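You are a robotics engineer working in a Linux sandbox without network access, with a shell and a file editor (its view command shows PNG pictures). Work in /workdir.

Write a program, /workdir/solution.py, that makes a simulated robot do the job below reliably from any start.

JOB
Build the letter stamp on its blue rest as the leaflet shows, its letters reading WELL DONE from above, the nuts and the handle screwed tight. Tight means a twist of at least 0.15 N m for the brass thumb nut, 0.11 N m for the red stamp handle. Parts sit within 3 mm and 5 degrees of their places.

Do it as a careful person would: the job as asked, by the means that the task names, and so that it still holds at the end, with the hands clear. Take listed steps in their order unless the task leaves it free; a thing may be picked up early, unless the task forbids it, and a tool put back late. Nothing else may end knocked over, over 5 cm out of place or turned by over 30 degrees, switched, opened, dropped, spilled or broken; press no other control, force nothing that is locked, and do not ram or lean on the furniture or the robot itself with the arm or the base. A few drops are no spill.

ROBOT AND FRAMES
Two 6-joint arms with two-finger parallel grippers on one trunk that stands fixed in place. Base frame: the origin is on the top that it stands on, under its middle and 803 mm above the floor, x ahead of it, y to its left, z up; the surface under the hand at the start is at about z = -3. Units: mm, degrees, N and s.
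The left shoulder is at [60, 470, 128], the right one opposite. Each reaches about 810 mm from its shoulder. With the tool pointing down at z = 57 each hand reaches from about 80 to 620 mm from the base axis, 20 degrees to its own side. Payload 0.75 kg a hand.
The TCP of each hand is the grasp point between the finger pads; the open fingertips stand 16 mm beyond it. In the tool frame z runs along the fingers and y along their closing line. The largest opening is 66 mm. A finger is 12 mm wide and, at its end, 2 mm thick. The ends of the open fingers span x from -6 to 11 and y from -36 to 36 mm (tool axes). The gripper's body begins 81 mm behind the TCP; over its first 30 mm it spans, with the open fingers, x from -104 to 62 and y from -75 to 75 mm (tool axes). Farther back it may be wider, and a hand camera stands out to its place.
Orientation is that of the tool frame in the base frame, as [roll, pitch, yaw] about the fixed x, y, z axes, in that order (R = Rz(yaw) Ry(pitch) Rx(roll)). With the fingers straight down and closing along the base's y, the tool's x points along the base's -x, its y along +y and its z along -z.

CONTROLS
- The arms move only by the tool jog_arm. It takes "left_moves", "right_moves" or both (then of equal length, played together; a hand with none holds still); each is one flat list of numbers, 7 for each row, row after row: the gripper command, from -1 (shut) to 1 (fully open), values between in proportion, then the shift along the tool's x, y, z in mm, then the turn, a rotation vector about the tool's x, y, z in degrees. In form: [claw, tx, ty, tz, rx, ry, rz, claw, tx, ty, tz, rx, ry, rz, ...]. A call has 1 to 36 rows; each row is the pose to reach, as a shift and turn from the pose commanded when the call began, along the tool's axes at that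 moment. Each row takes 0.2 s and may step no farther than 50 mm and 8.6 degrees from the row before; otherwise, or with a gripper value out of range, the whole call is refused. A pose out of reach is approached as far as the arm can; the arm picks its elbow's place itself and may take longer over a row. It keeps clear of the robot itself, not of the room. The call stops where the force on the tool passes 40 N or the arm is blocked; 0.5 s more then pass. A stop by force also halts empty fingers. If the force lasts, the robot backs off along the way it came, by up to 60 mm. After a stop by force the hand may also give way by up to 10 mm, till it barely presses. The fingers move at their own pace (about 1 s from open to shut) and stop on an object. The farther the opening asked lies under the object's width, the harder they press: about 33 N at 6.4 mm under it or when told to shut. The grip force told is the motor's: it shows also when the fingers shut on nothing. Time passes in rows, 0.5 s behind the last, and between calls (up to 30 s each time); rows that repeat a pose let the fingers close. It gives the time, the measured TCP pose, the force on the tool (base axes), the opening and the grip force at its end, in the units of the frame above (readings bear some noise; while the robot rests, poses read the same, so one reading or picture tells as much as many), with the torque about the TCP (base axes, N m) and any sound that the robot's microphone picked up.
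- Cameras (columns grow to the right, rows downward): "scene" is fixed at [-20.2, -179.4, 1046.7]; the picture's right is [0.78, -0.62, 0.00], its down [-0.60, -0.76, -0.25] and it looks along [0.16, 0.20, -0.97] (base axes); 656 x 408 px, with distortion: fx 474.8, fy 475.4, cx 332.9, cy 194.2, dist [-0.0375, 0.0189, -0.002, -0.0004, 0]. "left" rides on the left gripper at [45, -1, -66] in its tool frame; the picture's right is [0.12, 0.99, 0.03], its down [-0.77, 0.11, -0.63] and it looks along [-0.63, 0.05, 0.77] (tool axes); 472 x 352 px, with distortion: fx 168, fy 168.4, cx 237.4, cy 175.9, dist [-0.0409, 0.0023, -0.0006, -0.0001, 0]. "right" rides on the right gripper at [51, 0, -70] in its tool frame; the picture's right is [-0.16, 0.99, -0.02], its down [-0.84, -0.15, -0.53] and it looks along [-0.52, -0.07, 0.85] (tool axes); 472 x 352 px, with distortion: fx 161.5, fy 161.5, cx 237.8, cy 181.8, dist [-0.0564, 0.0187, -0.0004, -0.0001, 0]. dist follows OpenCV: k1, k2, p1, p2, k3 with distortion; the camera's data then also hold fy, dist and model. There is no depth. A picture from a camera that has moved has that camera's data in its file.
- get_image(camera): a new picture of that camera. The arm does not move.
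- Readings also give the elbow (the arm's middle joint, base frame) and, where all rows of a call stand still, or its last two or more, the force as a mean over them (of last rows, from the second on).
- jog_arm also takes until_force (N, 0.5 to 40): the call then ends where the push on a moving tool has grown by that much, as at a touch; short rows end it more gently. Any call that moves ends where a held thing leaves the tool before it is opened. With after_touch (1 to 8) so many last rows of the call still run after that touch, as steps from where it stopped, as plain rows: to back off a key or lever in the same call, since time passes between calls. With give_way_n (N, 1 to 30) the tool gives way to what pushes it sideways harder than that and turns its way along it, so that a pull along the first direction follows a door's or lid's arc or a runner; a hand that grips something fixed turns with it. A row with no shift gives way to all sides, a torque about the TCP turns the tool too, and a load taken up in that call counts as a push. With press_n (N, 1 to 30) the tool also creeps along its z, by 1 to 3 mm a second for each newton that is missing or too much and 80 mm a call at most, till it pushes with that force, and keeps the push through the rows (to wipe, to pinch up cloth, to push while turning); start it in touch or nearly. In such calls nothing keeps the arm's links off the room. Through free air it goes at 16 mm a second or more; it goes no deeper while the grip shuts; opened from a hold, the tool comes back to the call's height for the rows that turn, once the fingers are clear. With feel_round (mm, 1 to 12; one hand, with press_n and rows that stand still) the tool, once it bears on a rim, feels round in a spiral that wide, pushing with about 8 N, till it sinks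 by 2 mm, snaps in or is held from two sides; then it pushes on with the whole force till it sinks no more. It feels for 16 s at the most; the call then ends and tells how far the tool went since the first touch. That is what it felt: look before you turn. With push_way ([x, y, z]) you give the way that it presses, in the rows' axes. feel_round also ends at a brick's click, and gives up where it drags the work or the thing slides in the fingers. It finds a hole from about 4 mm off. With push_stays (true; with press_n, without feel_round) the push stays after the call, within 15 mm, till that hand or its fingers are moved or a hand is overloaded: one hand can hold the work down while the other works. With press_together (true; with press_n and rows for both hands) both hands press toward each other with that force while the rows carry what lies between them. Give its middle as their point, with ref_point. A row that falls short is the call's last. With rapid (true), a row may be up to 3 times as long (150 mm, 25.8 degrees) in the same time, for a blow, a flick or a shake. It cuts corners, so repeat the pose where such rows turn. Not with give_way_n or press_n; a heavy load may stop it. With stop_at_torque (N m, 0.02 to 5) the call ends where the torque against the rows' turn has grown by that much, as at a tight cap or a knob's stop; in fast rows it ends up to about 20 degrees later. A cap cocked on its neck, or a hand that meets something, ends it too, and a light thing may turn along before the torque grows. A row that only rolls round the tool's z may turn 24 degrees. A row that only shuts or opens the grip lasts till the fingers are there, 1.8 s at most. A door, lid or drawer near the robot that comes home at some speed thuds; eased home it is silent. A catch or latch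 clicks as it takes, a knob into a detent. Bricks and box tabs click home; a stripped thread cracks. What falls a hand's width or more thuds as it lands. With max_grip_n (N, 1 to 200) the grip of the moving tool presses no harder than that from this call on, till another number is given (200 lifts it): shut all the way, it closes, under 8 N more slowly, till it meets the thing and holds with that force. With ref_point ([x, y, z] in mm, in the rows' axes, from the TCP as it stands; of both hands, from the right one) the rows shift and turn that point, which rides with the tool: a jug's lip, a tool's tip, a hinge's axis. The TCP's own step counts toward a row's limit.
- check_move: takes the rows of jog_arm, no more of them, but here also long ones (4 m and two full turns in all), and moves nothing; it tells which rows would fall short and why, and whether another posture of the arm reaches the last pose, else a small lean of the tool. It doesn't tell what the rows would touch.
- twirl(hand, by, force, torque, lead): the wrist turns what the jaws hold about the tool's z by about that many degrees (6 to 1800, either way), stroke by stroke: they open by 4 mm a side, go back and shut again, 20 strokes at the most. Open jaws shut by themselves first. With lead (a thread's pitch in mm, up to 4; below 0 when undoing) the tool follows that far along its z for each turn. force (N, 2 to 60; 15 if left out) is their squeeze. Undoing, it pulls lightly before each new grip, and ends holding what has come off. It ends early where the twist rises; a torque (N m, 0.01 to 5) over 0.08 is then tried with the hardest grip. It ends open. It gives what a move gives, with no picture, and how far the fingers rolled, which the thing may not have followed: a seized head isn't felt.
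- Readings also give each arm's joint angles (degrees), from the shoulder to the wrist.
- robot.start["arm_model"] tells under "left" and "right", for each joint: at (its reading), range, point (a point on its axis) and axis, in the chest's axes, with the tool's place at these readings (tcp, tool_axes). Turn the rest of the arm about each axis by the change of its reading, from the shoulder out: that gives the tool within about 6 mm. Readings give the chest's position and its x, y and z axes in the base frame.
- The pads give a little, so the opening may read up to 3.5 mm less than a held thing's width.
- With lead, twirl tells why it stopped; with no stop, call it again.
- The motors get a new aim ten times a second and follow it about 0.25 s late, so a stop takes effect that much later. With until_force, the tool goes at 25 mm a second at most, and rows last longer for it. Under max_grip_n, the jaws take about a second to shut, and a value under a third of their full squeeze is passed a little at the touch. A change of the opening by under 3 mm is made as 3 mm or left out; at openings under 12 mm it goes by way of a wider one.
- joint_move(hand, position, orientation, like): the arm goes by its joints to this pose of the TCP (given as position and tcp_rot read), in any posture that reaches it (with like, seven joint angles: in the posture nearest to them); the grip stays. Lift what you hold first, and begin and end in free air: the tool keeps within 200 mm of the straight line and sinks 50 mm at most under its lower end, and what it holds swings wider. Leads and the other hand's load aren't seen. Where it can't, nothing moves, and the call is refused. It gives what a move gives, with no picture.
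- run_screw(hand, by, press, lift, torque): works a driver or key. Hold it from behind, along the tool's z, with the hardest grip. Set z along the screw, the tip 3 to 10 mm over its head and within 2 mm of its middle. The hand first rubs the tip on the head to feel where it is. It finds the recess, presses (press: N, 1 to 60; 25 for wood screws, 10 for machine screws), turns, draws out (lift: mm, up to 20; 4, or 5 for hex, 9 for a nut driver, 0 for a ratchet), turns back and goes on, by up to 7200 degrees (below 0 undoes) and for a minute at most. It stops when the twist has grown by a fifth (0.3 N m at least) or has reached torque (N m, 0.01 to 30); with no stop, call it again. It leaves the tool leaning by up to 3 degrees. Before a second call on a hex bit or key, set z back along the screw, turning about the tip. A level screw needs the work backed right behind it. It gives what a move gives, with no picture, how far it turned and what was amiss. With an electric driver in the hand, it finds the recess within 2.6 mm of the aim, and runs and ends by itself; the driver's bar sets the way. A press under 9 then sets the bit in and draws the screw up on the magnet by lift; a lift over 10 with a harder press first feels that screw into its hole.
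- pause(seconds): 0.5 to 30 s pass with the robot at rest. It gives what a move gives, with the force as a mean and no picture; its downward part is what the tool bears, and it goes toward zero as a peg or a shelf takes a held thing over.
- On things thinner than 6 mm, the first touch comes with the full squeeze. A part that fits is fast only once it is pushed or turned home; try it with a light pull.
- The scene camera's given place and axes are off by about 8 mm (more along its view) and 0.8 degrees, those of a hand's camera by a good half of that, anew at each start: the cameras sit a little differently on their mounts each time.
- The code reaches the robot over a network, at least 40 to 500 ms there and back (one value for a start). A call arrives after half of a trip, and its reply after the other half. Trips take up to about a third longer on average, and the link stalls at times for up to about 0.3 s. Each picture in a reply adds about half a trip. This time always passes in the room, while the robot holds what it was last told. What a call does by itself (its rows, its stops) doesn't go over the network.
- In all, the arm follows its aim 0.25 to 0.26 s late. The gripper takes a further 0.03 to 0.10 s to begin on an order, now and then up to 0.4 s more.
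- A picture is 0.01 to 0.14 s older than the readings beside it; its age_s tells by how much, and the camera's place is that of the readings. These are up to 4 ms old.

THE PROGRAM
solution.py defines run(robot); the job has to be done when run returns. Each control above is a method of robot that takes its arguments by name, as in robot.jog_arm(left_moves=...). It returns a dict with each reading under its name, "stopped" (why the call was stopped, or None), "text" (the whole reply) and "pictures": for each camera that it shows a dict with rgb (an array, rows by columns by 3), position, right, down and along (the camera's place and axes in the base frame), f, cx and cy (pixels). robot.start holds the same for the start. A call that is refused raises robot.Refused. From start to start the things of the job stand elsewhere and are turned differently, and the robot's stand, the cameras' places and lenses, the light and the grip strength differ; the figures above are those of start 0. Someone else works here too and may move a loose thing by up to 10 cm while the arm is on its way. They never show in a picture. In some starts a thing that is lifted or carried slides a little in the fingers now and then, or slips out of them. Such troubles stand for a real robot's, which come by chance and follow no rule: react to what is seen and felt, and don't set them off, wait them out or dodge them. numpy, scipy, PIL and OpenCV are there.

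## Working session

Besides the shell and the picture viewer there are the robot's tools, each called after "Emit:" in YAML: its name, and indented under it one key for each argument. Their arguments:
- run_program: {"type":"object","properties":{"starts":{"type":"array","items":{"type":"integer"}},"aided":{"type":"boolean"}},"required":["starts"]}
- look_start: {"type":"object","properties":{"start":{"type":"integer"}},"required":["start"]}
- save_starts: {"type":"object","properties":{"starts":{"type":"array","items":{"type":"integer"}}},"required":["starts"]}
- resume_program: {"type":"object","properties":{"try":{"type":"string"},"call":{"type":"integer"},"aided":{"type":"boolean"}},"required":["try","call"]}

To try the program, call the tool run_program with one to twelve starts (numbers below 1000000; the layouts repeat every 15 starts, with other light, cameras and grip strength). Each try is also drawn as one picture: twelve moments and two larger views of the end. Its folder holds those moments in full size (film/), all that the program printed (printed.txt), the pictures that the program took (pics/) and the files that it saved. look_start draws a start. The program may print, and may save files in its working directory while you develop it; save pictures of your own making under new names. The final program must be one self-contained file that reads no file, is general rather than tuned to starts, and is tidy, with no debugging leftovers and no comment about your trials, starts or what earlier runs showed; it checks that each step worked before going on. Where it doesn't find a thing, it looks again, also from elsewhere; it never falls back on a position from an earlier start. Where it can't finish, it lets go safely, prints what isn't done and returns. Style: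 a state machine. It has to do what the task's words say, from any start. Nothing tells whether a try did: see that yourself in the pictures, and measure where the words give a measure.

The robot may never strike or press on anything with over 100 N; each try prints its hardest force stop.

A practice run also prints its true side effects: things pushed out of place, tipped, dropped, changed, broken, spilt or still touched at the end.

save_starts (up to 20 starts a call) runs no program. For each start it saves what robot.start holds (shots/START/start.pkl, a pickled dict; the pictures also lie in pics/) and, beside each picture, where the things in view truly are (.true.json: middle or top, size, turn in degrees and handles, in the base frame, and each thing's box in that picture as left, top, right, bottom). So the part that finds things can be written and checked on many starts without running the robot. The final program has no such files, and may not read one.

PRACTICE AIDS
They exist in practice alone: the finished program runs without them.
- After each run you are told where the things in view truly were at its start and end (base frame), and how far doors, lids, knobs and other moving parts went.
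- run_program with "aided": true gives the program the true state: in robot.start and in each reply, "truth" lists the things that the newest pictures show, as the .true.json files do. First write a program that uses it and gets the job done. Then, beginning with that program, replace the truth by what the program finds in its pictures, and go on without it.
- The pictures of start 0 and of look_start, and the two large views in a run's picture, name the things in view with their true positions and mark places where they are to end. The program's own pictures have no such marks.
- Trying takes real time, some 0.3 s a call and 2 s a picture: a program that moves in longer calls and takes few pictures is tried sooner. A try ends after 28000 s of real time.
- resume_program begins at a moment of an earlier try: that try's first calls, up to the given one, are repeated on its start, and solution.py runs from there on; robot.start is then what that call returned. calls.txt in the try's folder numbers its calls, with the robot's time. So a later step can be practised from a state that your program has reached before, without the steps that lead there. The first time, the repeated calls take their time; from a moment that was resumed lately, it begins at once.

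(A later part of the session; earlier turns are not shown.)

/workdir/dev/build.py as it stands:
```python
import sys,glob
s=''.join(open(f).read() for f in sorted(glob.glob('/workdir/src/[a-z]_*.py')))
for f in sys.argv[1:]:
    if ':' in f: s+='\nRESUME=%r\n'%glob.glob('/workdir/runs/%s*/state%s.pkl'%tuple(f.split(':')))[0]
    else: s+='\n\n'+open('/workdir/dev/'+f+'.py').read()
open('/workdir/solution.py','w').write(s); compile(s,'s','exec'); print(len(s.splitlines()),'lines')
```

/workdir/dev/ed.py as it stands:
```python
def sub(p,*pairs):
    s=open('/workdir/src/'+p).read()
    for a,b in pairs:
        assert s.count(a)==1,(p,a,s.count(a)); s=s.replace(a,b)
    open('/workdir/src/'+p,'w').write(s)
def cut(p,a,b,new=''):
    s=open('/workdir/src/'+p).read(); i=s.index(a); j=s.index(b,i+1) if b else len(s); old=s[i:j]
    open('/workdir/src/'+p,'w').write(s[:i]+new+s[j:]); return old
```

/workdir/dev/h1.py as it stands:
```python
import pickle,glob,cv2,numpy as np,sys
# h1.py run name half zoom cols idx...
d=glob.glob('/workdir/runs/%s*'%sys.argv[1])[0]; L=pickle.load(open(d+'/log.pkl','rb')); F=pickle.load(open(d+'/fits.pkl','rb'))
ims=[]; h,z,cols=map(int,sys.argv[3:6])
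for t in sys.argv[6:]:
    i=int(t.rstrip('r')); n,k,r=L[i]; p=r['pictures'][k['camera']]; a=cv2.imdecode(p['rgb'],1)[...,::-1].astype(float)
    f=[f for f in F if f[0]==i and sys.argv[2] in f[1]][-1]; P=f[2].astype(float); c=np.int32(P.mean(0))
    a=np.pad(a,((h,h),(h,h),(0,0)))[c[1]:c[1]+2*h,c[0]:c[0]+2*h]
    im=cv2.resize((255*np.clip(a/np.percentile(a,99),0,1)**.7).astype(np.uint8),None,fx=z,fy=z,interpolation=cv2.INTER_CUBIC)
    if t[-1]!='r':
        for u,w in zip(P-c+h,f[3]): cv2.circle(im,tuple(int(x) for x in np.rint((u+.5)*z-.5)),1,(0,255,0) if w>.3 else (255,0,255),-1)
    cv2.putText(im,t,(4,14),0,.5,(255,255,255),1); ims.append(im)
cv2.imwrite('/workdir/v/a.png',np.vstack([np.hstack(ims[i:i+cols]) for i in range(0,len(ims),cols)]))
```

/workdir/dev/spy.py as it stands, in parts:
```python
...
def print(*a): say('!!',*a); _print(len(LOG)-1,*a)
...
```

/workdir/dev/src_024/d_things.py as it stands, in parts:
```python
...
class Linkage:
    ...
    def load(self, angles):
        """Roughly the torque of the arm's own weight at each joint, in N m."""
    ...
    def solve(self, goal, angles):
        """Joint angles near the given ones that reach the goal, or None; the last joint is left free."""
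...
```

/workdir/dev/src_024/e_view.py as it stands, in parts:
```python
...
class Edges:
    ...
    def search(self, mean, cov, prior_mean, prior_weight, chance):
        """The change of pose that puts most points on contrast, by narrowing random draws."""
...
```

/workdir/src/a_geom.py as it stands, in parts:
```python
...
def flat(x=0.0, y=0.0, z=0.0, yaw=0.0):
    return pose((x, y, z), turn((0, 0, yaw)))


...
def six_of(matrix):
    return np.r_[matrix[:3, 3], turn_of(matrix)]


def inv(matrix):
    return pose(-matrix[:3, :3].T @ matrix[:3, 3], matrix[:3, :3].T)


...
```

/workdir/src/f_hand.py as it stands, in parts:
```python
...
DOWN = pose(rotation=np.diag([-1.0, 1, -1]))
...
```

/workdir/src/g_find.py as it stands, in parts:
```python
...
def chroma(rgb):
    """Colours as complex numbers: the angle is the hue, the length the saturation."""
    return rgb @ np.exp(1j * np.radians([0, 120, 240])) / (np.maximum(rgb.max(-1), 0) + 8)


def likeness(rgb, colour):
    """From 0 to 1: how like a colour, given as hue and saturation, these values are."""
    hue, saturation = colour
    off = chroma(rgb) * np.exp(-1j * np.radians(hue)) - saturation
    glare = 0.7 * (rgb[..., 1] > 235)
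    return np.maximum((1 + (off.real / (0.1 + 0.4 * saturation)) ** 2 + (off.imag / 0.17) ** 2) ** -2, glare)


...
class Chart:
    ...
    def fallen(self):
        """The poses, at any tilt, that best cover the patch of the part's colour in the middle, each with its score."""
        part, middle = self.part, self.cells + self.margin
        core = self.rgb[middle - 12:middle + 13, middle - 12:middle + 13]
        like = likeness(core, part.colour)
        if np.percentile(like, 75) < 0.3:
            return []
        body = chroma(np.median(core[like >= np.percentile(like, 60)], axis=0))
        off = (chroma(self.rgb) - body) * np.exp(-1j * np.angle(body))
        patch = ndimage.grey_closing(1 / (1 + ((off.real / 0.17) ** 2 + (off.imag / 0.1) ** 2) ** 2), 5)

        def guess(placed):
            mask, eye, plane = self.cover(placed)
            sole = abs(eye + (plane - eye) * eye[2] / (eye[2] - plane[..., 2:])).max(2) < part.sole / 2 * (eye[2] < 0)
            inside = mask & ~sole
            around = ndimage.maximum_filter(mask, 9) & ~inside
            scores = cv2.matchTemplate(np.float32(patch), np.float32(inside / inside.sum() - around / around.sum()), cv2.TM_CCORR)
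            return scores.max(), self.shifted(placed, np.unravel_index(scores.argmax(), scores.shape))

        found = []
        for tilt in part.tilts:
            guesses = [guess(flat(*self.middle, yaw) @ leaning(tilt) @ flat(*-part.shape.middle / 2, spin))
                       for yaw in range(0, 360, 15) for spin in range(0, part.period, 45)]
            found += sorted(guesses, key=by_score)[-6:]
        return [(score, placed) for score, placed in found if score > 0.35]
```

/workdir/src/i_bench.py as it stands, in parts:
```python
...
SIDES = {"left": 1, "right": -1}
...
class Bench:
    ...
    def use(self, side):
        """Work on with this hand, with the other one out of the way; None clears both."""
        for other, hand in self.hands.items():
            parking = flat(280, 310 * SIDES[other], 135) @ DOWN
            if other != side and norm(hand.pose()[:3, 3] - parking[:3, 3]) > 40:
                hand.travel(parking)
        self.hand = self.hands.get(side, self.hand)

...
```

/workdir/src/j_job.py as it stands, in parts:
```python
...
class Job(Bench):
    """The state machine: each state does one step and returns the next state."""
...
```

```bash
cd /workdir && sed -n '26,118p' runs/029_start23/say.txt | cut -c1-150; OMP_NUM_THREADS=1 python dev/h1.py 029_start23 "letter E" 60 3 3 267r 271r 286r 329 362 402 2>&1 | tail -3
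```

```text
 look 165 W:65/0.63/3.8 W:67/0.66/3.4
FOUND letter W (-15.0 168.2 -1.0) 13 tilt 84
GRASP letter W t=344 s=0.961
  go 166 l (-25 189 46) err (-1.6 -0.7 0.3) 0.3 F (-0 0 3) j7 -151
 look 167 W:88/0.71/2.3
  go 168 l (-23 190 34) err (0.5 0.5 -1.3) 0.1 F (1 1 2) j7 -150
  go 169 l (-24 189 21) err (-0.6 -0.5 0.8) 0.2 F (-0 0 3) j7 -150
 look 170 W:88/0.61/2.8 W:84/0.61/1.8
  claw 171 0 15.6 32.7
SET_DOWN letter W t=356 s=0.961
  go 173 l (290 135 54) err (-0.2 0.1 -0.5) 0.2 F (-1 -0 1) j7 -130
  go 174 l (290 136 30) err (0.1 0.9 0.4) 0.2 F (0 0 2) j7 -138
  claw 175 31 31.6 0.1
  go 176 l (290 137 79) err (0.6 0.7 -0.2) 0.2 F (0 0 -3) j7 -121
SNAP 176
FIND letter W
  go 178 l (299 145 130) err (-0.2 0.8 0.3) 0.2 F (-2 4 -1) j7 103
 look 179 | guess 0.47@287,116 0.08@235,262 0.08@395,122
  go 180 l (298 128 94) err (0.9 0.6 -0.5) 0.2 F (0 -1 1) j7 104
 look 181 | guess 0.43@287,115 0.00@277,140 0.00@311,91 W:89/0.31/1.7m0.2 W:78/0.16/1.4m0.1 W:70/0.15/3.1m0.2 W:86/0.32/2.4m0.1 W:87/0.34/1.9m0.3 W:83
  go 182 l (285 143 95) err (0.7 0.3 0.1) 0.1 F (3 -5 0) j7 159
 look 183
 look 184 W:69/0.70/2.3
FOUND letter W (288.2 128.4 -0.0) 180 tilt 76
GRASP letter W t=395 s=0.961
  go 186 l (288 100 37) err (0.1 -0.1 -0.4) 0.3 F (1 -1 1) j7 -26
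 look 187 W:80/0.69/1.6
  go 188 l (288 100 12) err (0.2 -0.2 0.1) 0.3 F (0 -2 2) j7 -24
 look 189 fi:60/0.59/0.5 W:91/0.63/1.7
  claw 190 0 15.6 33.3
SET_DOWN letter W t=414 s=0.961
  go 192 l (289 136 51) err (-0.4 1.1 0.3) 0.2 F (1 -0 2) j7 -104
  go 193 l (290 134 28) err (-0.2 -0.8 2.1) 0.4 F (-0 1 5) j7 -113
  claw 194 31 31.6 0.1
  go 195 l (290 135 75) err (-0.1 -0.2 -0.6) 0.3 F (-0 -0 -3) j7 -96
SNAP 195
FIND letter W
  go 197 l (299 142 130) err (-0.3 0.0 0.3) 0.2 F (-2 2 -0) j7 103
 look 198 | guess 0.50@288,128 0.08@235,259 0.08@160,0
  go 199 l (298 140 95) err (-0.1 -0.3 0.4) 0.3 F (2 -1 1) j7 103
 look 200 | guess 0.49@288,127 0.01@312,128 0.01@313,120 W:70/0.79/1.9
  go 201 l (285 144 95) err (0.2 0.9 0.0) 0.1 F (3 -5 0) j7 159
 look 202
 look 203 W:81/0.82/2.4
FOUND letter W (288.3 128.4 -3.1) 179 tilt 0
GRASP letter W t=444 s=0.961
  go 205 l (285 128 53) err (0.1 -0.7 -0.4) 0.4 F (1 -1 2) j7 -126
 look 206 W:100/0.71/1.8
  go 207 l (285 128 28) err (-0.1 -0.5 0.6) 0.3 F (1 -1 2) j7 -125
 look 208 W:104/0.64/1.2
  claw 209 0 15.6 32.9
CARRY letter W t=467 s=0.961
  go 210 l (286 128 53) err (0.5 0.4 0.3) 0.2 F (-0 1 -2) j7 -125
  go 211 l (196 46 87) err (0.4 0.3 0.3) 0.2 F (-1 -1 2) j7 1
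 look 212 W:88/0.78/2.0 re:205/0.73/1.7 fr:211/0.85/1.8 hand (-3.0 -0.0 -32.0) 0.0 off (0.2 0.2 49.7)
SEAT letter W t=477 s=0.961
  go 213 l (195 47 57) err (-0.1 0.8 -0.4) 0.5 F (-0 -0 1) j7 1
 look 214 W:91/0.69/1.9 re:202/0.76/1.9 fr:215/0.85/1.7 hand (-3.1 -0.0 -31.8) 0.1 off (-1.0 0.2 20.0)
  go 215 l (195 46 54) err (-0.2 0.6 -0.4) 0.4 F (1 -1 2) j7 1
  go 216 l (196 46 53) err (0.1 0.7 -0.7) 0.3 F (2 -3 -0) j7 1
  go 217 l (195 46 53) err (-0.8 0.2 0.0) 0.3 F (2 -6 0) j7 1
  go 218 l (195 46 46) err (-0.6 0.5 -0.9) 0.2 F (0 -0 2) j7 1
 look 219 W:79/0.77/2.4 re:197/0.75/1.7 fr:209/0.82/1.3 hand (-3.2 -0.0 -31.5) 0.1 off (-0.6 -0.2 8.8)
PUSH_HOME letter W t=485 s=0.961
  go 220 l (196 45 38) err (0.2 -0.5 2.9) 0.3 F (0 1 9) j7 1
 look 221 W:72/0.84/1.3 re:195/0.75/2.0 fr:215/0.78/1.5 hand (-3.3 -0.0 -31.4) 0.1 off (0.1 -0.2 1.7)
  go 222 l (196 45 38) err (0.1 0.0 4.1) 0.3 F (-0 2 14) j7 1
 look 223 W:72/0.84/0.9 re:198/0.73/1.8 fr:216/0.78/0.7 hand (-3.4 -0.0 -31.3) 0.1 off (0.1 -0.2 1.9)
RELEASE letter W t=489 s=0.961
  claw 224 23 23.4 0.4
  go 225 l (196 45 81) err (-0.1 0.0 0.2) 0.0 F (0 -0 -3) j7 1
 look 226 re:215/0.73/1.2 fr:259/0.81/1.2 W:85/0.86/2.9 off (0.5 -0.2 0.3)
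SNAP 226
FIND letter E
  go 227 l (114 230 131) err (-0.5 0.3 0.6) 0.4 F (1 -4 2) j7 76
 look 228 | guess 0.48@76,324 0.33@106,330 0.29@125,330
  go 229 l (91 324 94) err (-0.3 -0.8 -0.6) 0.2 F (1 -4 0) j7 77
 look 230 | guess 0.49@75,326 0.27@100,345 0.25@82,334 E:78/0.87/2.0
FOUND letter E (74.8 325.9 3.1) -6 tilt 0
GRASP letter E t=501 s=0.960
   # 231 {'left hand out of reach, approa': "row 10 (row 10: the arm would meet the robot's body; short by 12.0 mm and 0.0 de"}
   # 232 {'left hand out of reach, approa': "row 26 (row 26: the arm would meet the robot's body; short by 5.0 mm and 0.0 deg"}
!! letter E: the left hand fell short
RECOVER letter E t=510 s=0.960
  claw 233 31 30.8 0.0
  go 234 l (77 329 105) err (-0.2 1.7 -3.3) 0.7 F (-0 -0 -3) j7 76
SNAP 234
FIND letter E
  go 235 l (84 338 130) err (0.0 0.8 0.1) 0.2 F (0 -1 1) j7 128
 look 236 | guess 0.56@74,326 0.27@173,364 0.26@162,373
   # 237 {'left hand out of reach, approa': "row 5 (row 5: the arm would meet the robot's body; short by 9.0 mm and 0.0 degre"}
   # 238 {'left hand out of reach, approa': "row 21 (row 21: the arm would meet the robot's body; short by 6.0 mm and 0.0 deg"}
   # 239 {'left hand out of reach, approa': "row 6 (row 6: the arm would meet the robot's body; short by 12.0 mm and 1.0 degr"}
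```

View /workdir/v/a.png

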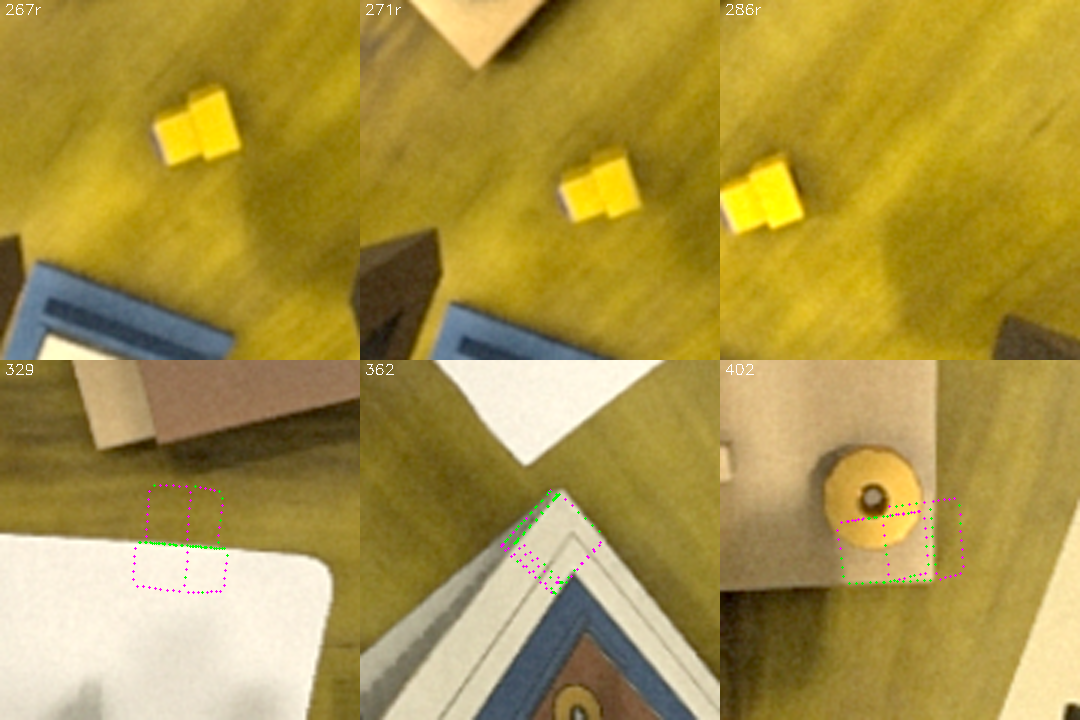

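```bash
cd /workdir && cat dev/lib.py; cat > dev/b1.py <<'E'
import pickle,glob,numpy as np,re
from scipy.spatial.transform import Rotation as R
rows=[]
for d in sorted(glob.glob('/workdir/runs/0*')):
    try: L=pickle.load(open(d+'/log.pkl','rb'))
    except Exception as e: continue
    for i,e in enumerate(L):
        if len(e)!=3 or e[0]!='jog_arm': continue
        n,k,r=e; side='left' if 'left_moves' in k else 'right'
        bad=[v for a,v in r.items() if 'out of reach' in a]
        p=np.array(r[side+'_position']); M=R.from_euler('xyz',r[side+'_tcp_rot'],degrees=True).as_matrix()
        s=np.array([60,470*(1 if side=='left' else -1),0]); q=M.T@(s-p*(1,1,0))
        rows.append((d[-11:],i,side,p,q,r[side+'_joint angles'],bad,r[side+'_width']))
        if bad and abs(p[1])>150: print(d[-11:],i,side,p.round(),'shoulder in tool',q.round(),np.round(r[side+'_joint angles']),bad[0][:150])
pickle.dump(rows,open('/tmp/b1.pkl','wb'))
import matplotlib; matplotlib.use('Agg'); import matplotlib.pyplot as plt
E
OMP_NUM_THREADS=1 python dev/b1.py 2>&1 | cut -c1-300
```

```text
import glob,pickle,sys,time
for _f in sorted(glob.glob('/workdir/src/[a-y]_*.py')): exec(compile(open(_f).read(),_f,'exec'))
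np.set_printoptions(suppress=True,precision=2,linewidth=200)
def canvas(pic,z=2): return cv2.resize((255*np.clip(pic.rgb[...,::-1]/np.percentile(pic.rgb,99.5),0,1)**.8).astype(np.uint8),None,fx=z,fy=z,interpolation=cv2.INTER_CUBIC)
def draw(im,fit,z=2):
    if not fit.count: return
    for u,w in zip(fit.edges.pixels,fit.weights/fit.edges.trust): cv2.circle(im,tuple(int(x) for x in np.rint((u+.5)*z-.5)),1,(0,255,0) if w>.3 else (255,0,255),-1)
def grid(ims,cols,out='/workdir/v/a.png'):
    ims=list(ims)
    while len(ims)%cols: ims.append(np.zeros_like(ims[0]))
    cv2.imwrite(out,np.vstack([np.hstack(ims[i:i+cols]) for i in range(0,len(ims),cols)]))
/003_start0 27 right [ -39. -386.  378.] shoulder in tool [-51. -99. -67.] [ 67. -46.   0. 106.  50. 126.  81.] row 10 (row 10: joint 5 at its end (1 is at the shoulder); short by 6.0 mm and 2.0 degrees)
/016_start3 45 right [  65. -336.  108.] shoulder in tool [   2. -134.   -2.] [ 85. -42.   0. 148.   2.  73.  86.] row 24 (row 24: the arm would meet the robot's body; short by 7.0 mm and 0.0 degrees)
/016_start3 54 right [  63. -336.  107.] shoulder in tool [  -0. -134.   -2.] [ 86. -42.   0. 148.   2.  73.  87.] row 25 (row 25: the arm would meet the robot's body; short by 8.0 mm and 0.0 degrees)
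/016_start3 63 right [  64. -336.  108.] shoulder in tool [   0. -134.   -2.] [ 86. -42.   0. 148.   2.  73.  87.] row 25 (row 25: the arm would meet the robot's body; short by 7.0 mm and 0.0 degrees)
/016_start3 72 right [  64. -335.  108.] shoulder in tool [   1. -135.   -2.] [ 86. -42.   0. 148.   2.  73.  87.] row 24 (row 24: the arm would meet the robot's body; short by 7.0 mm and 0.0 degrees)
/016_start3 81 right [  63. -336.  108.] shoulder in tool [  -0. -135.   -2.] [ 86. -42.   0. 148.   2.  73.  87.] row 24 (row 24: the arm would meet the robot's body; short by 7.0 mm and 0.0 degrees)
/016_start3 90 right [  66. -334.  108.] shoulder in tool [   3. -136.   -2.] [ 85. -42.   0. 148.   2.  73.  86.] row 24 (row 24: the arm would meet the robot's body; short by 8.0 mm and 0.0 degrees)
/016_start3 99 right [  64. -334.  108.] shoulder in tool [   1. -136.   -1.] [ 85. -42.   0. 148.   2.  73.  86.] row 24 (row 24: the arm would meet the robot's body; short by 7.0 mm and 0.0 degrees)
/016_start3 108 right [  65. -336.  108.] shoulder in tool [   2. -135.   -2.] [ 85. -42.   0. 148.   2.  73.  86.] row 25 (row 25: the arm would meet the robot's body; short by 7.0 mm and 0.0 degrees)
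024_start22 53 right [  65. -323.  100.] shoulder in tool [   7. -147.   -1.] [ 92. -37.   0. 148.  -3.  70.  92.] row 9 (row 9: the arm would meet the robot's body; short by 6.0 mm and 0.0 degrees)
024_start22 54 right [ 130. -339.   96.] shoulder in tool [  72. -129.    1.] [ 66. -36.   0. 148.  -3.  69.  66.] row 20 (row 20: the arm would meet the robot's body; short by 11.0 mm and 0.0 degrees)
024_start22 55 right [ 130. -339.   96.] shoulder in tool [  72. -129.    1.] [ 66. -36.   0. 148.  -3.  69.  66.] row 1 (row 1: the arm would meet the robot's body; short by 5.0 mm and 0.0 degrees)
024_start22 56 right [ 140. -344.   95.] shoulder in tool [  82. -125.    0.] [ 61. -36.   0. 148.  -3.  68.  62.] row 16 (row 16: the arm would meet the robot's body; short by 18.0 mm and 0.0 degrees)
024_start22 57 right [ 140. -344.   95.] shoulder in tool [  81. -125.    0.] [ 62. -36.   0. 148.  -3.  68.  62.] row 1 (row 1: the arm would meet the robot's body; short by 5.0 mm and 0.0 degrees)
024_start22 58 right [  77. -323.   95.] shoulder in tool [  20. -147.    1.] [ 87. -36.   0. 148.  -3.  69.  87.] row 21 (row 21: the arm would meet the robot's body; short by 13.0 mm and 0.0 degrees)
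029_start23 231 left [ 70. 328. 106.] shoulder in tool [ 22. 140.   1.] [ 82. -39.   0. 147.   3.  72.  76.] row 10 (row 10: the arm would meet the robot's body; short by 12.0 mm and 0.0 degrees)
029_start23 232 left [ 70. 330.  75.] shoulder in tool [ 22. 138.   1.] [ 82. -36.   0. 152.   3.  65.  75.] row 26 (row 26: the arm would meet the robot's body; short by 5.0 mm and 0.0 degrees)
029_start23 237 left [ 77. 340. 107.] shoulder in tool [-90.  95.   0.] [ 78. -42.   0. 148.   3.  74. 128.] row 5 (row 5: the arm would meet the robot's body; short by 9.0 mm and 0.0 degrees)
029_start23 238 left [109. 341.  91.] shoulder in tool [-70. 119.   2.] [ 65. -38.   0. 150.   3.  69. 115.] row 21 (row 21: the arm would meet the robot's body; short by 6.0 mm and 0.0 degrees)
029_start23 239 left [120. 349.  94.] shoulder in tool [-57. 122.   3.] [ 60. -39.   0. 150.   3.  71. 110.] row 6 (row 6: the arm would meet the robot's body; short by 12.0 mm and 1.0 degrees)
029_start23 299 left [ 83. 327.  95.] shoulder in tool [ 17. 144.   1.] [ 77. -37.   0. 148.   3.  69.  78.] row 11 (row 11: the arm would meet the robot's body; short by 1.0 mm and 4.0 degrees)
029_start23 300 left [ 93. 331.  92.] shoulder in tool [ 17. 142.   2.] [ 73. -37.   0. 149.   3.  69.  79.] row 19 (row 19: the arm would meet the robot's body; short by 7.0 mm and 0.0 degrees)
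029_start23 319 right [  44. -336.   98.] shoulder in tool [-111.  -78.   -1.] [ 95. -40.   0. 149.   1.  71. 143.] row 9 (row 9: the arm would meet the robot's body; short by 4.0 mm and 0.0 degrees)
029_start23 320 right [  44. -336.   98.] shoulder in tool [-111.  -78.   -1.] [ 95. -40.   0. 149.   1.  71. 143.] row 1 (row 1: the arm would meet the robot's body; short by 5.0 mm and 0.0 degrees)
Traceback (most recent call last):
  File "/workdir/dev/b1.py", line 16, in <module>
    import matplotlib; matplotlib.use('Agg'); import matplotlib.pyplot as plt
    ^^^^^^^^^^^^^^^^^
ModuleNotFoundError: No module named 'matplotlib'
```

```bash
cd /workdir && cat > dev/xc.py <<'E'
def run(robot):
    import re
    j=Job(robot); out=[]
    for side in ('left','right'):
      h=j.hands[side]; s=SIDES[side]
      for z in ((35,70,108,130) if s>0 else (108,)):
        line=[]
        for j7 in range(-170,171,20):
            yaw=0
            def at(d,yaw): return flat(60+d*.5,s*(470-d*.866),z,yaw)@DOWN
            a=h.linkage.solve(at(220,0),h.angles); yaw=(j7-a[5])*s
            b=h.linkage.solve(at(220,10),a)
            if (b[5]-a[5])*s<0: yaw=-yaw
            ds=list(range(220,100,-4))
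            ps=[at(220,yaw*k/4) for k in range(1,5)]+[at(d,yaw) for d in ds]
            rows=np.array([np.r_[1,six_of(inv(h.aim)@p)] for p in ps])
            r=robot.check_move(**{side+'_moves':rows.ravel().round(3).tolist()})
            m=re.search(r'row[s]? (\d+)',r['text'])
            if j7 in(-170,90) and z==35: print(r['text'][:500],list(r))
            line.append('%d:%s%s'%(j7,ds[int(m.group(1))-5] if m else '-','b' if 'body' in r['text'] else ''))
        print(side,z,*line)
E
python dev/build.py xc
```

```text
1728 lines
```

Emit:
run_program:
  starts: [23]
  aided: true

```text
start 23: the program ran to its end; ended at 10 s after 90 calls; force stops 0; side effects: none; picture: runs/030_start23/film.png
truly, at the start (base frame, mm): blue stamp rest middle [190.0, 16.0, 4.0], turned -70.0 degrees; white letter frame middle [69.0, -238.0, 28.0], turned 105.0 degrees; red letter block middle [16.0, 183.0, 14.0], turned 85.0 degrees; yellow letter block middle [75.0, 327.0, 14.0], turned -6.0 degrees; green letter block middle [72.0, 290.0, 14.0], turned 177.0 degrees; green letter block middle [62.0, 179.0, 14.0], turned -10.0 degrees; blue letter block middle [69.0, 253.0, 14.0], turned 85.0 degrees; orange letter block middle [65.0, 216.0, 14.0], turned -179.0 degrees; purple letter block middle [29.0, 331.0, 14.0], turned -2.0 degrees; yellow letter block middle [23.0, 257.0, 14.0], turned -9.0 degrees; brown back plate middle [141.0, -213.0, 18.0], turned 107.0 degrees; brass thumb nut middle [-3.0, -200.0, 7.0], turned 52.0 degrees; brass thumb nut middle [36.0, -317.0, 7.0], turned -167.0 degrees; red stamp handle middle [12.0, -254.0, 21.0], turned -16.0 degrees; letter stamp leaflet middle [501.0, -6.0, 124.0], turned -88.0 degrees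; desk lamp middle [471.0, 595.0, 221.0], turned -89.0 degrees
truly, at the end (base frame, mm): blue stamp rest middle [190.0, 16.0, 4.0], turned -70.0 degrees; white letter frame middle [69.0, -238.0, 28.0], turned 105.0 degrees; red letter block middle [16.0, 183.0, 14.0], turned 85.0 degrees; yellow letter block middle [75.0, 327.0, 14.0], turned -6.0 degrees; green letter block middle [72.0, 290.0, 14.0], turned 177.0 degrees; green letter block middle [62.0, 179.0, 14.0], turned -10.0 degrees; blue letter block middle [69.0, 253.0, 14.0], turned 85.0 degrees; orange letter block middle [65.0, 216.0, 14.0], turned -179.0 degrees; purple letter block middle [29.0, 331.0, 14.0], turned -2.0 degrees; yellow letter block middle [23.0, 257.0, 14.0], turned -9.0 degrees; brown back plate middle [141.0, -213.0, 18.0], turned 107.0 degrees; brass thumb nut middle [-3.0, -200.0, 7.0], turned 52.0 degrees; brass thumb nut middle [36.0, -317.0, 7.0], turned -167.0 degrees; red stamp handle middle [12.0, -254.0, 21.0], turned -16.0 degrees; letter stamp leaflet middle [501.0, -6.0, 124.0], turned -88.0 degrees; desk lamp middle [471.0, 595.0, 221.0], turned -89.0 degrees
left hand would fall short: row 4, 5, 6, 7, 8, 9, 10, 11, 12, 13, 14, 15, 16, 17, 18, 19, 20, 21, 22, 23, 24, 25, 26, 27, 28, 29, 30, 31, 32, 33, 34 (row 4: joint 6 at its end (1 is at the shoulder); short by 2.0 mm and 13.0 degrees; no clear posture reaches the last pose from here) ['stopped', 'text', 'left hand would fall short', 'truth', 'pictures']
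left hand would fall short: row 18, 19, 20, 21, 22, 23, 24, 25, 26, 27, 28, 29, 30, 31, 32, 33, 34 (row 18: the arm would meet the robot's body; short by 4.0 mm and 0.0 degrees; no clear posture reaches the last pose from here) ['stopped', 'text', 'left hand would fall short', 'truth', 'pictures']
left 35 -170:104 -150:104 -130:104 -110:168b -90:168b -70:172b -50:160b -30:148b -10:128b 10:140b 30:160b 50:172b 70:168b 90:168b 110:172b 130:160b 150:144b 170:136b
left 70 -170:104 -150:104 -130:104 -110:156b -90:156b -70:156b -50:140b -30:128b -10:116b 10:128b 30:144b 50:156b 70:156b 90:156b 110:152b 130:140b 150:128b 170:120b
left 108 -170:104 -150:104 -130:104 -110:- -90:- -70:- -50:- -30:- -10:- 10:- 30:- 50:- 70:- 90:- 110:- 130:- 150:- 170:-
left 130 -170:104 -150:104 -130:104 -110:- -90:- -70:- -50:- -30:- -10:- 10:- 30:- 50:- 70:- 90:- 110:- 130:- 150:- 170:-
right 108 -170:104 -150:104 -130:104 -110:- -90:- -70:- -50:- -30:- -10:- 10:- 30:- 50:- 70:- 90:- 110:- 130:- 150:- 170:-
```

```bash
cd /workdir && ls shots | tr '\n' ' '; python - <<'E'
import json,glob,numpy as np
print()
for s in sorted(map(int,[d.split('/')[-1] for d in glob.glob('/workdir/shots/*')])):
    T={}
    for f in glob.glob('/workdir/shots/%d/pics/*.true.json'%s):
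        d=json.load(open(f)); d=d if isinstance(d,list) else d['things']
        for t in d: T[t['name'],tuple(t.get('centre',()))]=t
    o=[]
    for t in T.values():
        if any(k in t['name'] for k in('letter block','nut','handle','frame','plate')):
            x,y,z=t['centre']; d=np.hypot(x-60,470-abs(y)); az=np.degrees(np.arctan2(y-470*np.sign(y),x-60))
            if d<178: o.append('%s d%.0f a%.0f'%(t['name'].split()[-1],d,(t['yaw']-az+45)%90-45))
    print(s,*sorted(o),sep=' | ')
E
```

```text
0 1 10 11 12 13 14 15 16 17 18 19 2 3 4 5 6 7 8 9 
0 | nut d160 a-28
1 | nut d157 a-35
2 | nut d150 a-42
3 | nut d164 a-44
4 | block d149 a-12 | block d151 a16 | nut d157 a-15
5 | nut d163 a-44
6 | nut d145 a3
7 | block d170 a-13
8 | block d142 a11 | block d144 a-12 | nut d155 a4
9
10 | nut d168 a2
11 | block d155 a-4 | block d168 a-29
12 | nut d151 a20
13 | nut d173 a-33
14 | nut d178 a21
15 | nut d160 a-28
16 | nut d157 a-35
17 | nut d150 a-42
18 | nut d164 a-44
19 | block d149 a-12 | block d151 a16 | nut d157 a-15
```

```bash
cd /workdir && cat > dev/xc.py <<'E'
def run(robot):
    import re,pickle
    j=Job(robot); out=[]
    for side in ('left','right'):
      h=j.hands[side]; s=SIDES[side]
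      for z in ((15,35,60,95,104) if s>0 else (20,)):
        line=[]
        for j7 in range(-100,171,15):
            yaw=0
            def at(d,yaw): return flat(60+d*.5,s*(470-d*.866),z,yaw)@DOWN
            a=h.linkage.solve(at(220,0),h.angles); yaw=(j7-a[5])*s
            b=h.linkage.solve(at(220,10),a)
            if (b[5]-a[5])*s<0: yaw=-yaw
            ds=list(range(220,100,-4))
            ps=[at(220,yaw*k/4) for k in range(1,5)]+[at(d,yaw) for d in ds]
            rows=np.array([np.r_[1,six_of(inv(h.aim)@p)] for p in ps])
            r=robot.check_move(**{side+'_moves':rows.ravel().round(3).tolist()})
            m=re.search(r'\(row (\d+).*short by ([\d.]+)',r['text'])
            d=ds[int(m.group(1))-5]+float(m.group(2)) if m else 0
            line.append('%d:%d'%(j7,d)); out.append((s,z,j7,d))
        print(side,z,*line)
    pickle.dump(out,open('body.pkl','wb'))
E
python dev/build.py xc
```

```text
1729 lines
```

Emit:
run_program:
  starts: [23]
  aided: true

```text
start 23: the program ran to its end; ended at 12 s after 114 calls; force stops 0; side effects: none; picture: runs/031_start23/film.png
truly, at the start (base frame, mm): blue stamp rest middle [190.0, 16.0, 4.0], turned -70.0 degrees; white letter frame middle [69.0, -238.0, 28.0], turned 105.0 degrees; red letter block middle [16.0, 183.0, 14.0], turned 85.0 degrees; yellow letter block middle [75.0, 327.0, 14.0], turned -6.0 degrees; green letter block middle [72.0, 290.0, 14.0], turned 177.0 degrees; green letter block middle [62.0, 179.0, 14.0], turned -10.0 degrees; blue letter block middle [69.0, 253.0, 14.0], turned 85.0 degrees; orange letter block middle [65.0, 216.0, 14.0], turned -179.0 degrees; purple letter block middle [29.0, 331.0, 14.0], turned -2.0 degrees; yellow letter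 block middle [23.0, 257.0, 14.0], turned -9.0 degrees; brown back plate middle [141.0, -213.0, 18.0], turned 107.0 degrees; brass thumb nut middle [-3.0, -200.0, 7.0], turned 52.0 degrees; brass thumb nut middle [36.0, -317.0, 7.0], turned -167.0 degrees; red stamp handle middle [12.0, -254.0, 21.0], turned -16.0 degrees; letter stamp leaflet middle [501.0, -6.0, 124.0], turned -88.0 degrees; desk lamp middle [471.0, 595.0, 221.0], turned -89.0 degrees
truly, at the end (base frame, mm): blue stamp rest middle [190.0, 16.0, 4.0], turned -70.0 degrees; white letter frame middle [69.0, -238.0, 28.0], turned 105.0 degrees; red letter block middle [16.0, 183.0, 14.0], turned 85.0 degrees; yellow letter block middle [75.0, 327.0, 14.0], turned -6.0 degrees; green letter block middle [72.0, 290.0, 14.0], turned 177.0 degrees; green letter block middle [62.0, 179.0, 14.0], turned -10.0 degrees; blue letter block middle [69.0, 253.0, 14.0], turned 85.0 degrees; orange letter block middle [65.0, 216.0, 14.0], turned -179.0 degrees; purple letter block middle [29.0, 331.0, 14.0], turned -2.0 degrees; yellow letter block middle [23.0, 257.0, 14.0], turned -9.0 degrees; brown back plate middle [141.0, -213.0, 18.0], turned 107.0 degrees; brass thumb nut middle [-3.0, -200.0, 7.0], turned 52.0 degrees; brass thumb nut middle [36.0, -317.0, 7.0], turned -167.0 degrees; red stamp handle middle [12.0, -254.0, 21.0], turned -16.0 degrees; letter stamp leaflet middle [501.0, -6.0, 124.0], turned -88.0 degrees; desk lamp middle [471.0, 595.0, 221.0], turned -89.0 degrees
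left 15 -100:173 -85:176 -70:178 -55:171 -40:156 -25:147 -10:143 5:146 20:156 35:170 50:177 65:176 80:172 95:175 110:177 125:170 140:156 155:157 170:164
left 35 -100:170 -85:176 -70:177 -55:170 -40:156 -25:147 -10:132 5:142 20:155 35:169 50:176 65:176 80:170 95:174 110:175 125:168 140:156 155:146 170:141
left 60 -100:163 -85:166 -70:165 -55:155 -40:145 -25:135 -10:122 5:131 20:144 35:156 50:163 65:166 80:163 95:166 110:164 125:155 140:146 155:136 170:134
left 95 -100:148 -85:149 -70:147 -55:140 -40:131 -25:123 -10:117 5:125 20:135 35:142 50:147 65:149 80:148 95:147 110:142 125:134 140:125 155:118 170:110
left 104 -100:121 -85:126 -70:127 -55:128 -40:126 -25:120 -10:113 5:0 20:0 35:0 50:110 65:121 80:127 95:128 110:127 125:126 140:122 155:114 170:0
right 20 -100:172 -85:175 -70:178 -55:171 -40:156 -25:147 -10:133 5:143 20:155 35:169 50:177 65:176 80:172 95:175 110:177 125:170 140:155 155:151 170:158
```

```bash
cd /workdir && cat dev/dump.py dev/rec.py dev/v6.py; ls /tmp/*.pkl dev/*.pkl runs/*/rec*.pkl runs/*/dump* 2>/dev/null
```

```text
# dump.py run : replays a run and snapshots the job at each look of a search
import sys,pickle,glob
sys.path.insert(0,'/workdir/dev'); import replay
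run=sys.argv[1]; g,L,R,go=replay.load(run); d=sorted(glob.glob(f'/workdir/runs/{run}*'))[0]; REC=[]
def f(j,part,spot,reach,*a):
    i=len(g['LOG'])-1; g['Pk'](open(d+'/state%d.pkl'%i,'wb')).dump(j); REC.append((i,('far '+part.side) if reach>50 else ('drop ' if part.hint is not None else '')+part.name,spot))
g['wrapm'](g['Bench'],'guesses',None,f); go(); pickle.dump(REC,open(d+'/rec.pkl','wb')); print(len(REC),len(g['LOG']),len(L))
exec(open('/workdir/dev/lib.py').read())
def load_job(f):
    class Un(pickle.Unpickler):
        def persistent_load(s,n): return None if n in('robot','none') else globals()[n]
    j=Un(open(f,'rb')).load()
    for b in j.blocks: b.shape=block_shape(b.letter)
    return j
def records(pat,tags):
    for d in sorted(sum((glob.glob(f'/workdir/runs/{p}*') for p in pat.split(',')),[])):
        L=pickle.load(open(d+'/log.pkl','rb'))
        for i,tag,spot in pickle.load(open(d+'/rec.pkl','rb')):
            if any(tag.startswith(t) for t in tags):
                j=load_job(d+'/state%d.pkl'%i); n,k,r=L[i]; p=r['pictures'][k['camera']]
                j.view=View(j.hand,dict(p,rgb=cv2.imdecode(p['rgb'],1)),j.parts)
                yield d[-2:],i,tag,np.array(spot,float),j,[t for t in r['truth'] if 'yaw' in t]
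NAMES={'rest':'stamp rest','frame':'letter frame','plate':'back plate','nut':'thumb nut','handle':'stamp handle','letter W':'red letter','letter E':'yellow letter','letter L':'green letter','letter D':'blue letter','letter O':'orange letter','letter N':'purple letter'}
def where(name,T): return [t for t in T if NAMES[name] in t['name']]
def crop(j,p,h=40,z=3,fits=(),text=''):
    pic=j.view.picture; c=np.clip(np.int32(pic.project(apply(inv(j.view.camera()),p))),0,(471,351))
    a=np.pad(pic.rgb[...,::-1],((h,h),(h,h),(0,0)))[c[1]:c[1]+2*h,c[0]:c[0]+2*h]
    im=cv2.resize((255*np.clip(a/np.percentile(a,99),0,1)**.7).astype(np.uint8),None,fx=z,fy=z,interpolation=cv2.INTER_CUBIC)
    for f in fits:
        if f and f.count:
            for u,w in zip(f.edges.pixels-c+h,f.weights/f.edges.trust): cv2.circle(im,tuple(int(x) for x in np.rint((u+.5)*z-.5)),1,(0,255,0) if w>.3 else (255,0,255),-1)
    cv2.putText(im,text,(3,12),0,.42,(0,0,0),3); cv2.putText(im,text,(3,12),0,.42,(255,255,255),1); return im
exec(open('/workdir/dev/rec.py').read())
ims=[]; Bench.go_over=lambda *a:True; Bench.look=lambda *a:[]
old=Bench.is_right; R=[]
def ir(s,f): r=old(s,f); R.append('%.2f/%.2f/%.1f'%(f.support,f.marks,f.surprise)); return r
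Bench.is_right=ir
oa=Fit.accept; LAST=[None]
def ac(f): LAST[0]=f; R.append('A%.2f/%.2f/%.1f/c%.2f'%(f.support,f.marks,f.surprise,BEST[0])); oa(f)
Fit.accept=ac
of=Chart.fallen
def fa(s): r=of(s); BEST[0]=max([0]+[x[0] for x in r]); return r
Chart.fallen=fa; BEST=[0]
mode=sys.argv[1]; import collections; C=collections.defaultdict(list)
for s,i,tag,spot,j,T in records(sys.argv[2],['drop '] if mode=='drop' else ['plate','frame','nut','handle','letter','rest']):
    name=tag[5:] if mode=='drop' else tag; part=[p for p in j.parts if p.name==name and not p.known][0]
    t=min(where(name,T)+[dict(centre=[999,0,0],tilt=0)],key=lambda t:norm(t['centre'][:2]-spot)); there=norm(t['centre'][:2]-spot)<28
    if mode=='stray' and there: continue
    if mode=='drop' and (t['tilt']<10 and there): continue
    R.clear(); LAST[0]=None; t0=time.time()
    if mode=='stray': part.hint=spot
    ok=j.examine(part,flat(*spot),0,mode!='plain')
    if mode=='drop':
        print(s,name,t['tilt'],ok,R[-1:],'%.0fs'%(time.time()-t0),*(['%.0f'%tilt_of(part.pose()),(apply(part.pose(),part.shape.middle/2)-t['centre']).round()] if ok else []))
        ims.append(crop(j,t['centre'],30,4,LAST,'%s %s %d'%(s,name,t['tilt'])))
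    else:
        C[name[:6],bool(there),bool(ok)].append(s+':'+(R[-1] if ok else max(R or ['']))+('T%.0f'%tilt_of(part.pose()) if ok and tilt_of(part.pose())>1.5 else ''))
if ims: grid(ims,7)
for k in sorted(C): print(k,len(C[k]),*sorted(C[k],key=lambda x:x[3:],reverse=not k[1])[:12])
/tmp/b1.pkl
/tmp/col.pkl
/tmp/fing.pkl
/tmp/fing2.pkl
/tmp/glyphs.pkl
/tmp/hv.pkl
/tmp/moves015.pkl
/tmp/views.pkl
dev/m2.pkl
runs/024_start20/rec.pkl
runs/024_start21/rec.pkl
runs/024_start22/rec.pkl
runs/025_start23/rec.pkl
runs/025_start24/rec.pkl
runs/025_start25/rec.pkl
runs/025_start26/rec.pkl
runs/027_start23/rec.pkl
```

```bash
cd /workdir && cat dev/replay.py; export OMP_NUM_THREADS=1; (timeout 500 python dev/v6.py drop 025,027 > /tmp/drop_old.txt 2>&1 &) ; timeout 550 python dev/dump.py 029 2>&1 | tail -5; cat /tmp/drop_old.txt | cut -c1-120
```

```text
import sys,glob,pickle,os
def load(run,cur=False):
    d=sorted(glob.glob(f'/workdir/runs/{run}*'))[0]; g={'__name__':'sol'}
    exec(compile(open('/workdir/solution.py' if cur else d+'/solution.py').read(),'sol','exec'),g)
    L=pickle.load(open(d+'/log.pkl','rb')); cv2=g['cv2']
    class End(BaseException): pass
    class R:
        start=L[0][2]; i=0
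        class Refused(Exception): pass
        def __getattr__(s,n):
            def f(**k):
                R.i+=1
                if R.i>=len(L) or L[R.i][0]!=n: raise End()
                r=dict(L[R.i][2])
                if 'pictures' in r: r['pictures']={c:dict(p,rgb=cv2.imdecode(p['rgb'],1)) for c,p in r['pictures'].items()}
                return r
            return f
    def go():
        g['_print']=lambda *a:None
        g['SNAP']=None; R.i=sum(x[0]=='skip' for x in L)
        try:
            if 'begin' in g: g['begin'](g['Spy'](R()))
            else: g['J'][0]=g['Job'](g['Spy'](R())); g['J'][0].run()
        except End: pass
    return g,L,R,go
91 488 488
23 letter D 44 True ['A0.67/0.91/2.4/c0.74'] 7s 40 [ 1.  2. -5.]
23 letter W 44 True ['A0.72/0.93/2.4/c0.79'] 7s 47 [-4.  2.  1.]
24 letter N 44 True ['A0.73/0.97/3.0/c0.79'] 7s 42 [-7. -0. -2.]
24 handle 97 True ['A0.70/1.00/1.9/c0.83'] 4s 86 [-5. -1.  0.]
25 letter N 111 True ['A0.60/1.00/1.5/c0.84'] 7s 113 [-6.  1. -1.]
26 letter W 90 True ['A0.74/1.00/3.7/c0.46'] 6s 88 [1. 1. 4.]
26 letter O 111 True ['A0.67/1.00/1.1/c0.75'] 6s 113 [ 3. -1.  1.]
26 nut 21 True ['A0.92/0.91/1.4/c0.75'] 0s 0 [ 1. -2. -0.]
26 handle 79 True ['A0.61/1.00/3.3/c0.75'] 4s 77 [ 3. -1.  6.]
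23 letter W 81 False ['0.32/0.15/1.6'] 0s
23 letter W 81 True ['A0.76/1.00/3.7/c0.83'] 7s 83 [-1. -2.  5.]
23 letter W 81 True ['A0.68/0.86/3.3/c0.84'] 7s 77 [-3. -2.  8.]
23 letter W 81 True ['A0.64/0.83/2.6/c0.81'] 7s 77 [-3. -2.  8.]
23 letter W 81 True ['A0.77/1.00/2.9/c0.83'] 7s 84 [-2. -3.  6.]
23 letter W 81 True ['A0.76/0.89/3.1/c0.84'] 7s 78 [-3. -2.  8.]
23 letter W 81 True ['A0.73/0.50/2.5/c0.82'] 7s 81 [-1. -3.  7.]
23 letter W 81 True ['A0.76/1.00/2.9/c0.84'] 7s 82 [-1. -4.  6.]
```

```bash
cd /workdir && export OMP_NUM_THREADS=1; python - <<'E'
exec(open('/workdir/dev/ed.py').read())
sub('g_find.py',
("""        core = self.rgb[middle - 12:middle + 13, middle - 12:middle + 13]
        like = likeness(core, part.colour)
        if np.percentile(like, 75) < 0.3:
            return []
        body = chroma(np.median(core[like >= np.percentile(like, 60)], axis=0))
        off = (chroma(self.rgb) - body) * np.exp(-1j * np.angle(body))
        patch = ndimage.grey_closing(1 / (1 + ((off.real / 0.17) ** 2 + (off.imag / 0.1) ** 2) ** 2), 5)
""","""        core, ground = np.s_[middle - 12:middle + 13, middle - 12:middle + 13], np.median(self.rgb, axis=(0, 1))
        brighter = np.clip(6 * (self.rgb.max(2) / (ground.max() + 1) - 1.1), 0, 1)
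        like = (likeness(self.rgb, part.colour) * np.maximum(brighter, 1 - likeness(ground, part.colour) / 2))[core]
        if np.percentile(like, 75) < 0.25:
            return []
        body = chroma(np.median(self.rgb[core][like >= np.percentile(like, 65)], axis=0))

        def alike(rgb):
            off = (chroma(rgb) - body) * np.exp(-1j * np.angle(body))
            return 1 / (1 + ((off.real / 0.17) ** 2 + (off.imag / 0.1) ** 2) ** 2)

        patch = ndimage.grey_closing(alike(self.rgb) * np.maximum(brighter, 1 - 2 * alike(ground)), 5)
"""),
("if score > 0.35]","if score > 0.42]"))
E
(timeout 570 python dev/v6.py drop 025,027 > /tmp/drop_new.txt 2>&1 &) ; timeout 570 python dev/v6.py drop 029 | cut -c1-100 | grep -v "E 0 False" ; cat /tmp/drop_new.txt | cut -c1-120
```

```text
23 letter W 81 False ['0.49/0.31/3.3'] 0s
23 letter W 81 True ['A0.79/1.00/4.2/c0.83'] 8s 84 [-0. -2.  4.]
23 letter W 81 True ['A0.76/0.84/2.7/c0.84'] 7s 75 [-0. -2.  8.]
23 letter E 90 True ['A0.77/1.00/3.5/c0.83'] 7s 93 [-1. -0.  7.]
23 letter E 90 True ['A0.74/1.00/4.4/c0.82'] 7s 95 [-1. -1.  5.]
23 letter E 90 False ['0.18/0.12/1.1'] 2s
23 letter E 90 False ['0.22/0.21/2.9'] 3s
23 letter E 90 False ['0.21/0.08/3.1'] 2s
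23 letter E 90 True ['A0.69/0.52/2.6/c0.79'] 8s 97 [-0. -1.  6.]
23 letter E 90 False ['0.22/0.18/2.5'] 2s
23 letter E 90 False ['0.26/0.12/4.3'] 4s
23 letter E 90 False ['0.16/0.10/1.3'] 3s
23 letter E 90 False ['0.26/0.19/5.4'] 2s
23 letter E 90 False ['0.23/0.25/1.1'] 2s
23 letter E 90 False ['0.25/0.11/0.5'] 2s
23 letter E 90 False ['0.26/0.18/4.0'] 2s
23 letter E 90 False ['0.24/0.14/3.4'] 2s
23 letter E 90 False ['0.22/0.09/2.2'] 2s
23 letter E 90 False ['0.32/0.27/2.7'] 2s
23 letter E 90 False ['0.17/0.08/2.2'] 3s
23 letter E 90 False ['0.22/0.05/2.1'] 2s
23 letter E 90 False ['0.23/0.17/2.4'] 2s
23 letter E 90 False ['0.17/0.13/3.9'] 2s
23 letter E 90 True ['A0.46/1.00/4.7/c0.54'] 4s 160 [ 356. -367.   15.]
23 letter E 90 True ['A0.47/1.00/4.7/c0.45'] 3s 155 [ 384. -388.   20.]
23 letter E 90 False ['0.21/0.17/3.8'] 2s
23 letter E 90 False ['0.21/0.16/2.6'] 2s
23 letter E 90 False ['0.17/0.20/1.6'] 2s
23 letter E 90 False ['0.16/0.08/0.6'] 2s
23 letter E 90 False ['0.17/0.11/4.4'] 2s
23 letter E 90 False ['0.21/0.25/2.1'] 3s
23 letter E 90 False ['0.19/0.12/1.7'] 2s
23 letter E 90 False ['0.21/0.11/2.8'] 2s
23 letter E 90 False ['0.23/0.13/2.0'] 2s
23 letter E 90 False ['0.39/0.12/3.0'] 2s
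23 letter E 90 False ['0.22/0.27/0.8'] 2s
23 letter E 90 False ['0.19/0.15/2.5'] 3s
23 letter E 90 False ['0.15/0.04/3.4'] 2s
23 letter E 90 False ['0.19/0.13/3.2'] 2s
23 letter E 90 False ['0.16/0.16/2.1'] 2s
23 letter E 90 False ['0.14/0.08/1.5'] 2s
23 letter E 90 False ['0.20/0.13/4.0'] 2s
23 letter E 90 False ['0.22/0.07/2.7'] 2s
23 letter E 90 False ['0.15/0.15/3.2'] 2s
23 letter E 90 False ['0.18/0.16/1.9'] 2s
23 letter E 90 False ['0.12/0.08/2.9'] 2s
23 letter D 44 True ['A0.67/0.91/2.4/c0.74'] 7s 40 [ 1.  2. -5.]
23 letter W 44 True ['A0.74/0.93/2.4/c0.79'] 7s 47 [-4.  2.  1.]
24 letter N 44 True ['A0.73/0.97/3.0/c0.79'] 7s 42 [-7. -0. -2.]
24 handle 97 True ['A0.69/1.00/1.9/c0.82'] 5s 87 [-5. -1.  0.]
25 letter N 111 True ['A0.60/1.00/1.5/c0.84'] 7s 113 [-6.  1. -1.]
26 letter W 90 True ['A0.74/1.00/3.7/c0.82'] 7s 87 [1. 1. 5.]
26 letter O 111 True ['A0.67/1.00/1.1/c0.76'] 7s 113 [ 3. -1.  1.]
26 nut 21 True ['A0.92/0.91/1.4/c0.76'] 0s 0 [ 1. -2. -0.]
26 handle 79 True ['A0.60/1.00/3.3/c0.72'] 5s 77 [ 3. -1.  6.]
23 letter W 81 False ['0.32/0.15/1.6'] 1s
23 letter W 81 True ['A0.76/1.00/3.7/c0.83'] 7s 83 [-1. -2.  5.]
23 letter W 81 True ['A0.68/0.86/3.3/c0.84'] 7s 77 [-3. -2.  8.]
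23 letter W 81 True ['A0.64/0.83/2.6/c0.81'] 7s 77 [-3. -2.  8.]
23 letter W 81 True ['A0.77/1.00/2.9/c0.83'] 7s 84 [-2. -3.  6.]
23 letter W 81 True ['A0.76/0.89/3.1/c0.84'] 7s 78 [-3. -2.  8.]
23 letter W 81 True ['A0.73/0.50/2.5/c0.82'] 7s 81 [-1. -3.  7.]
23 letter W 81 True ['A0.76/1.00/2.9/c0.83'] 7s 82 [-1. -4.  6.]
```

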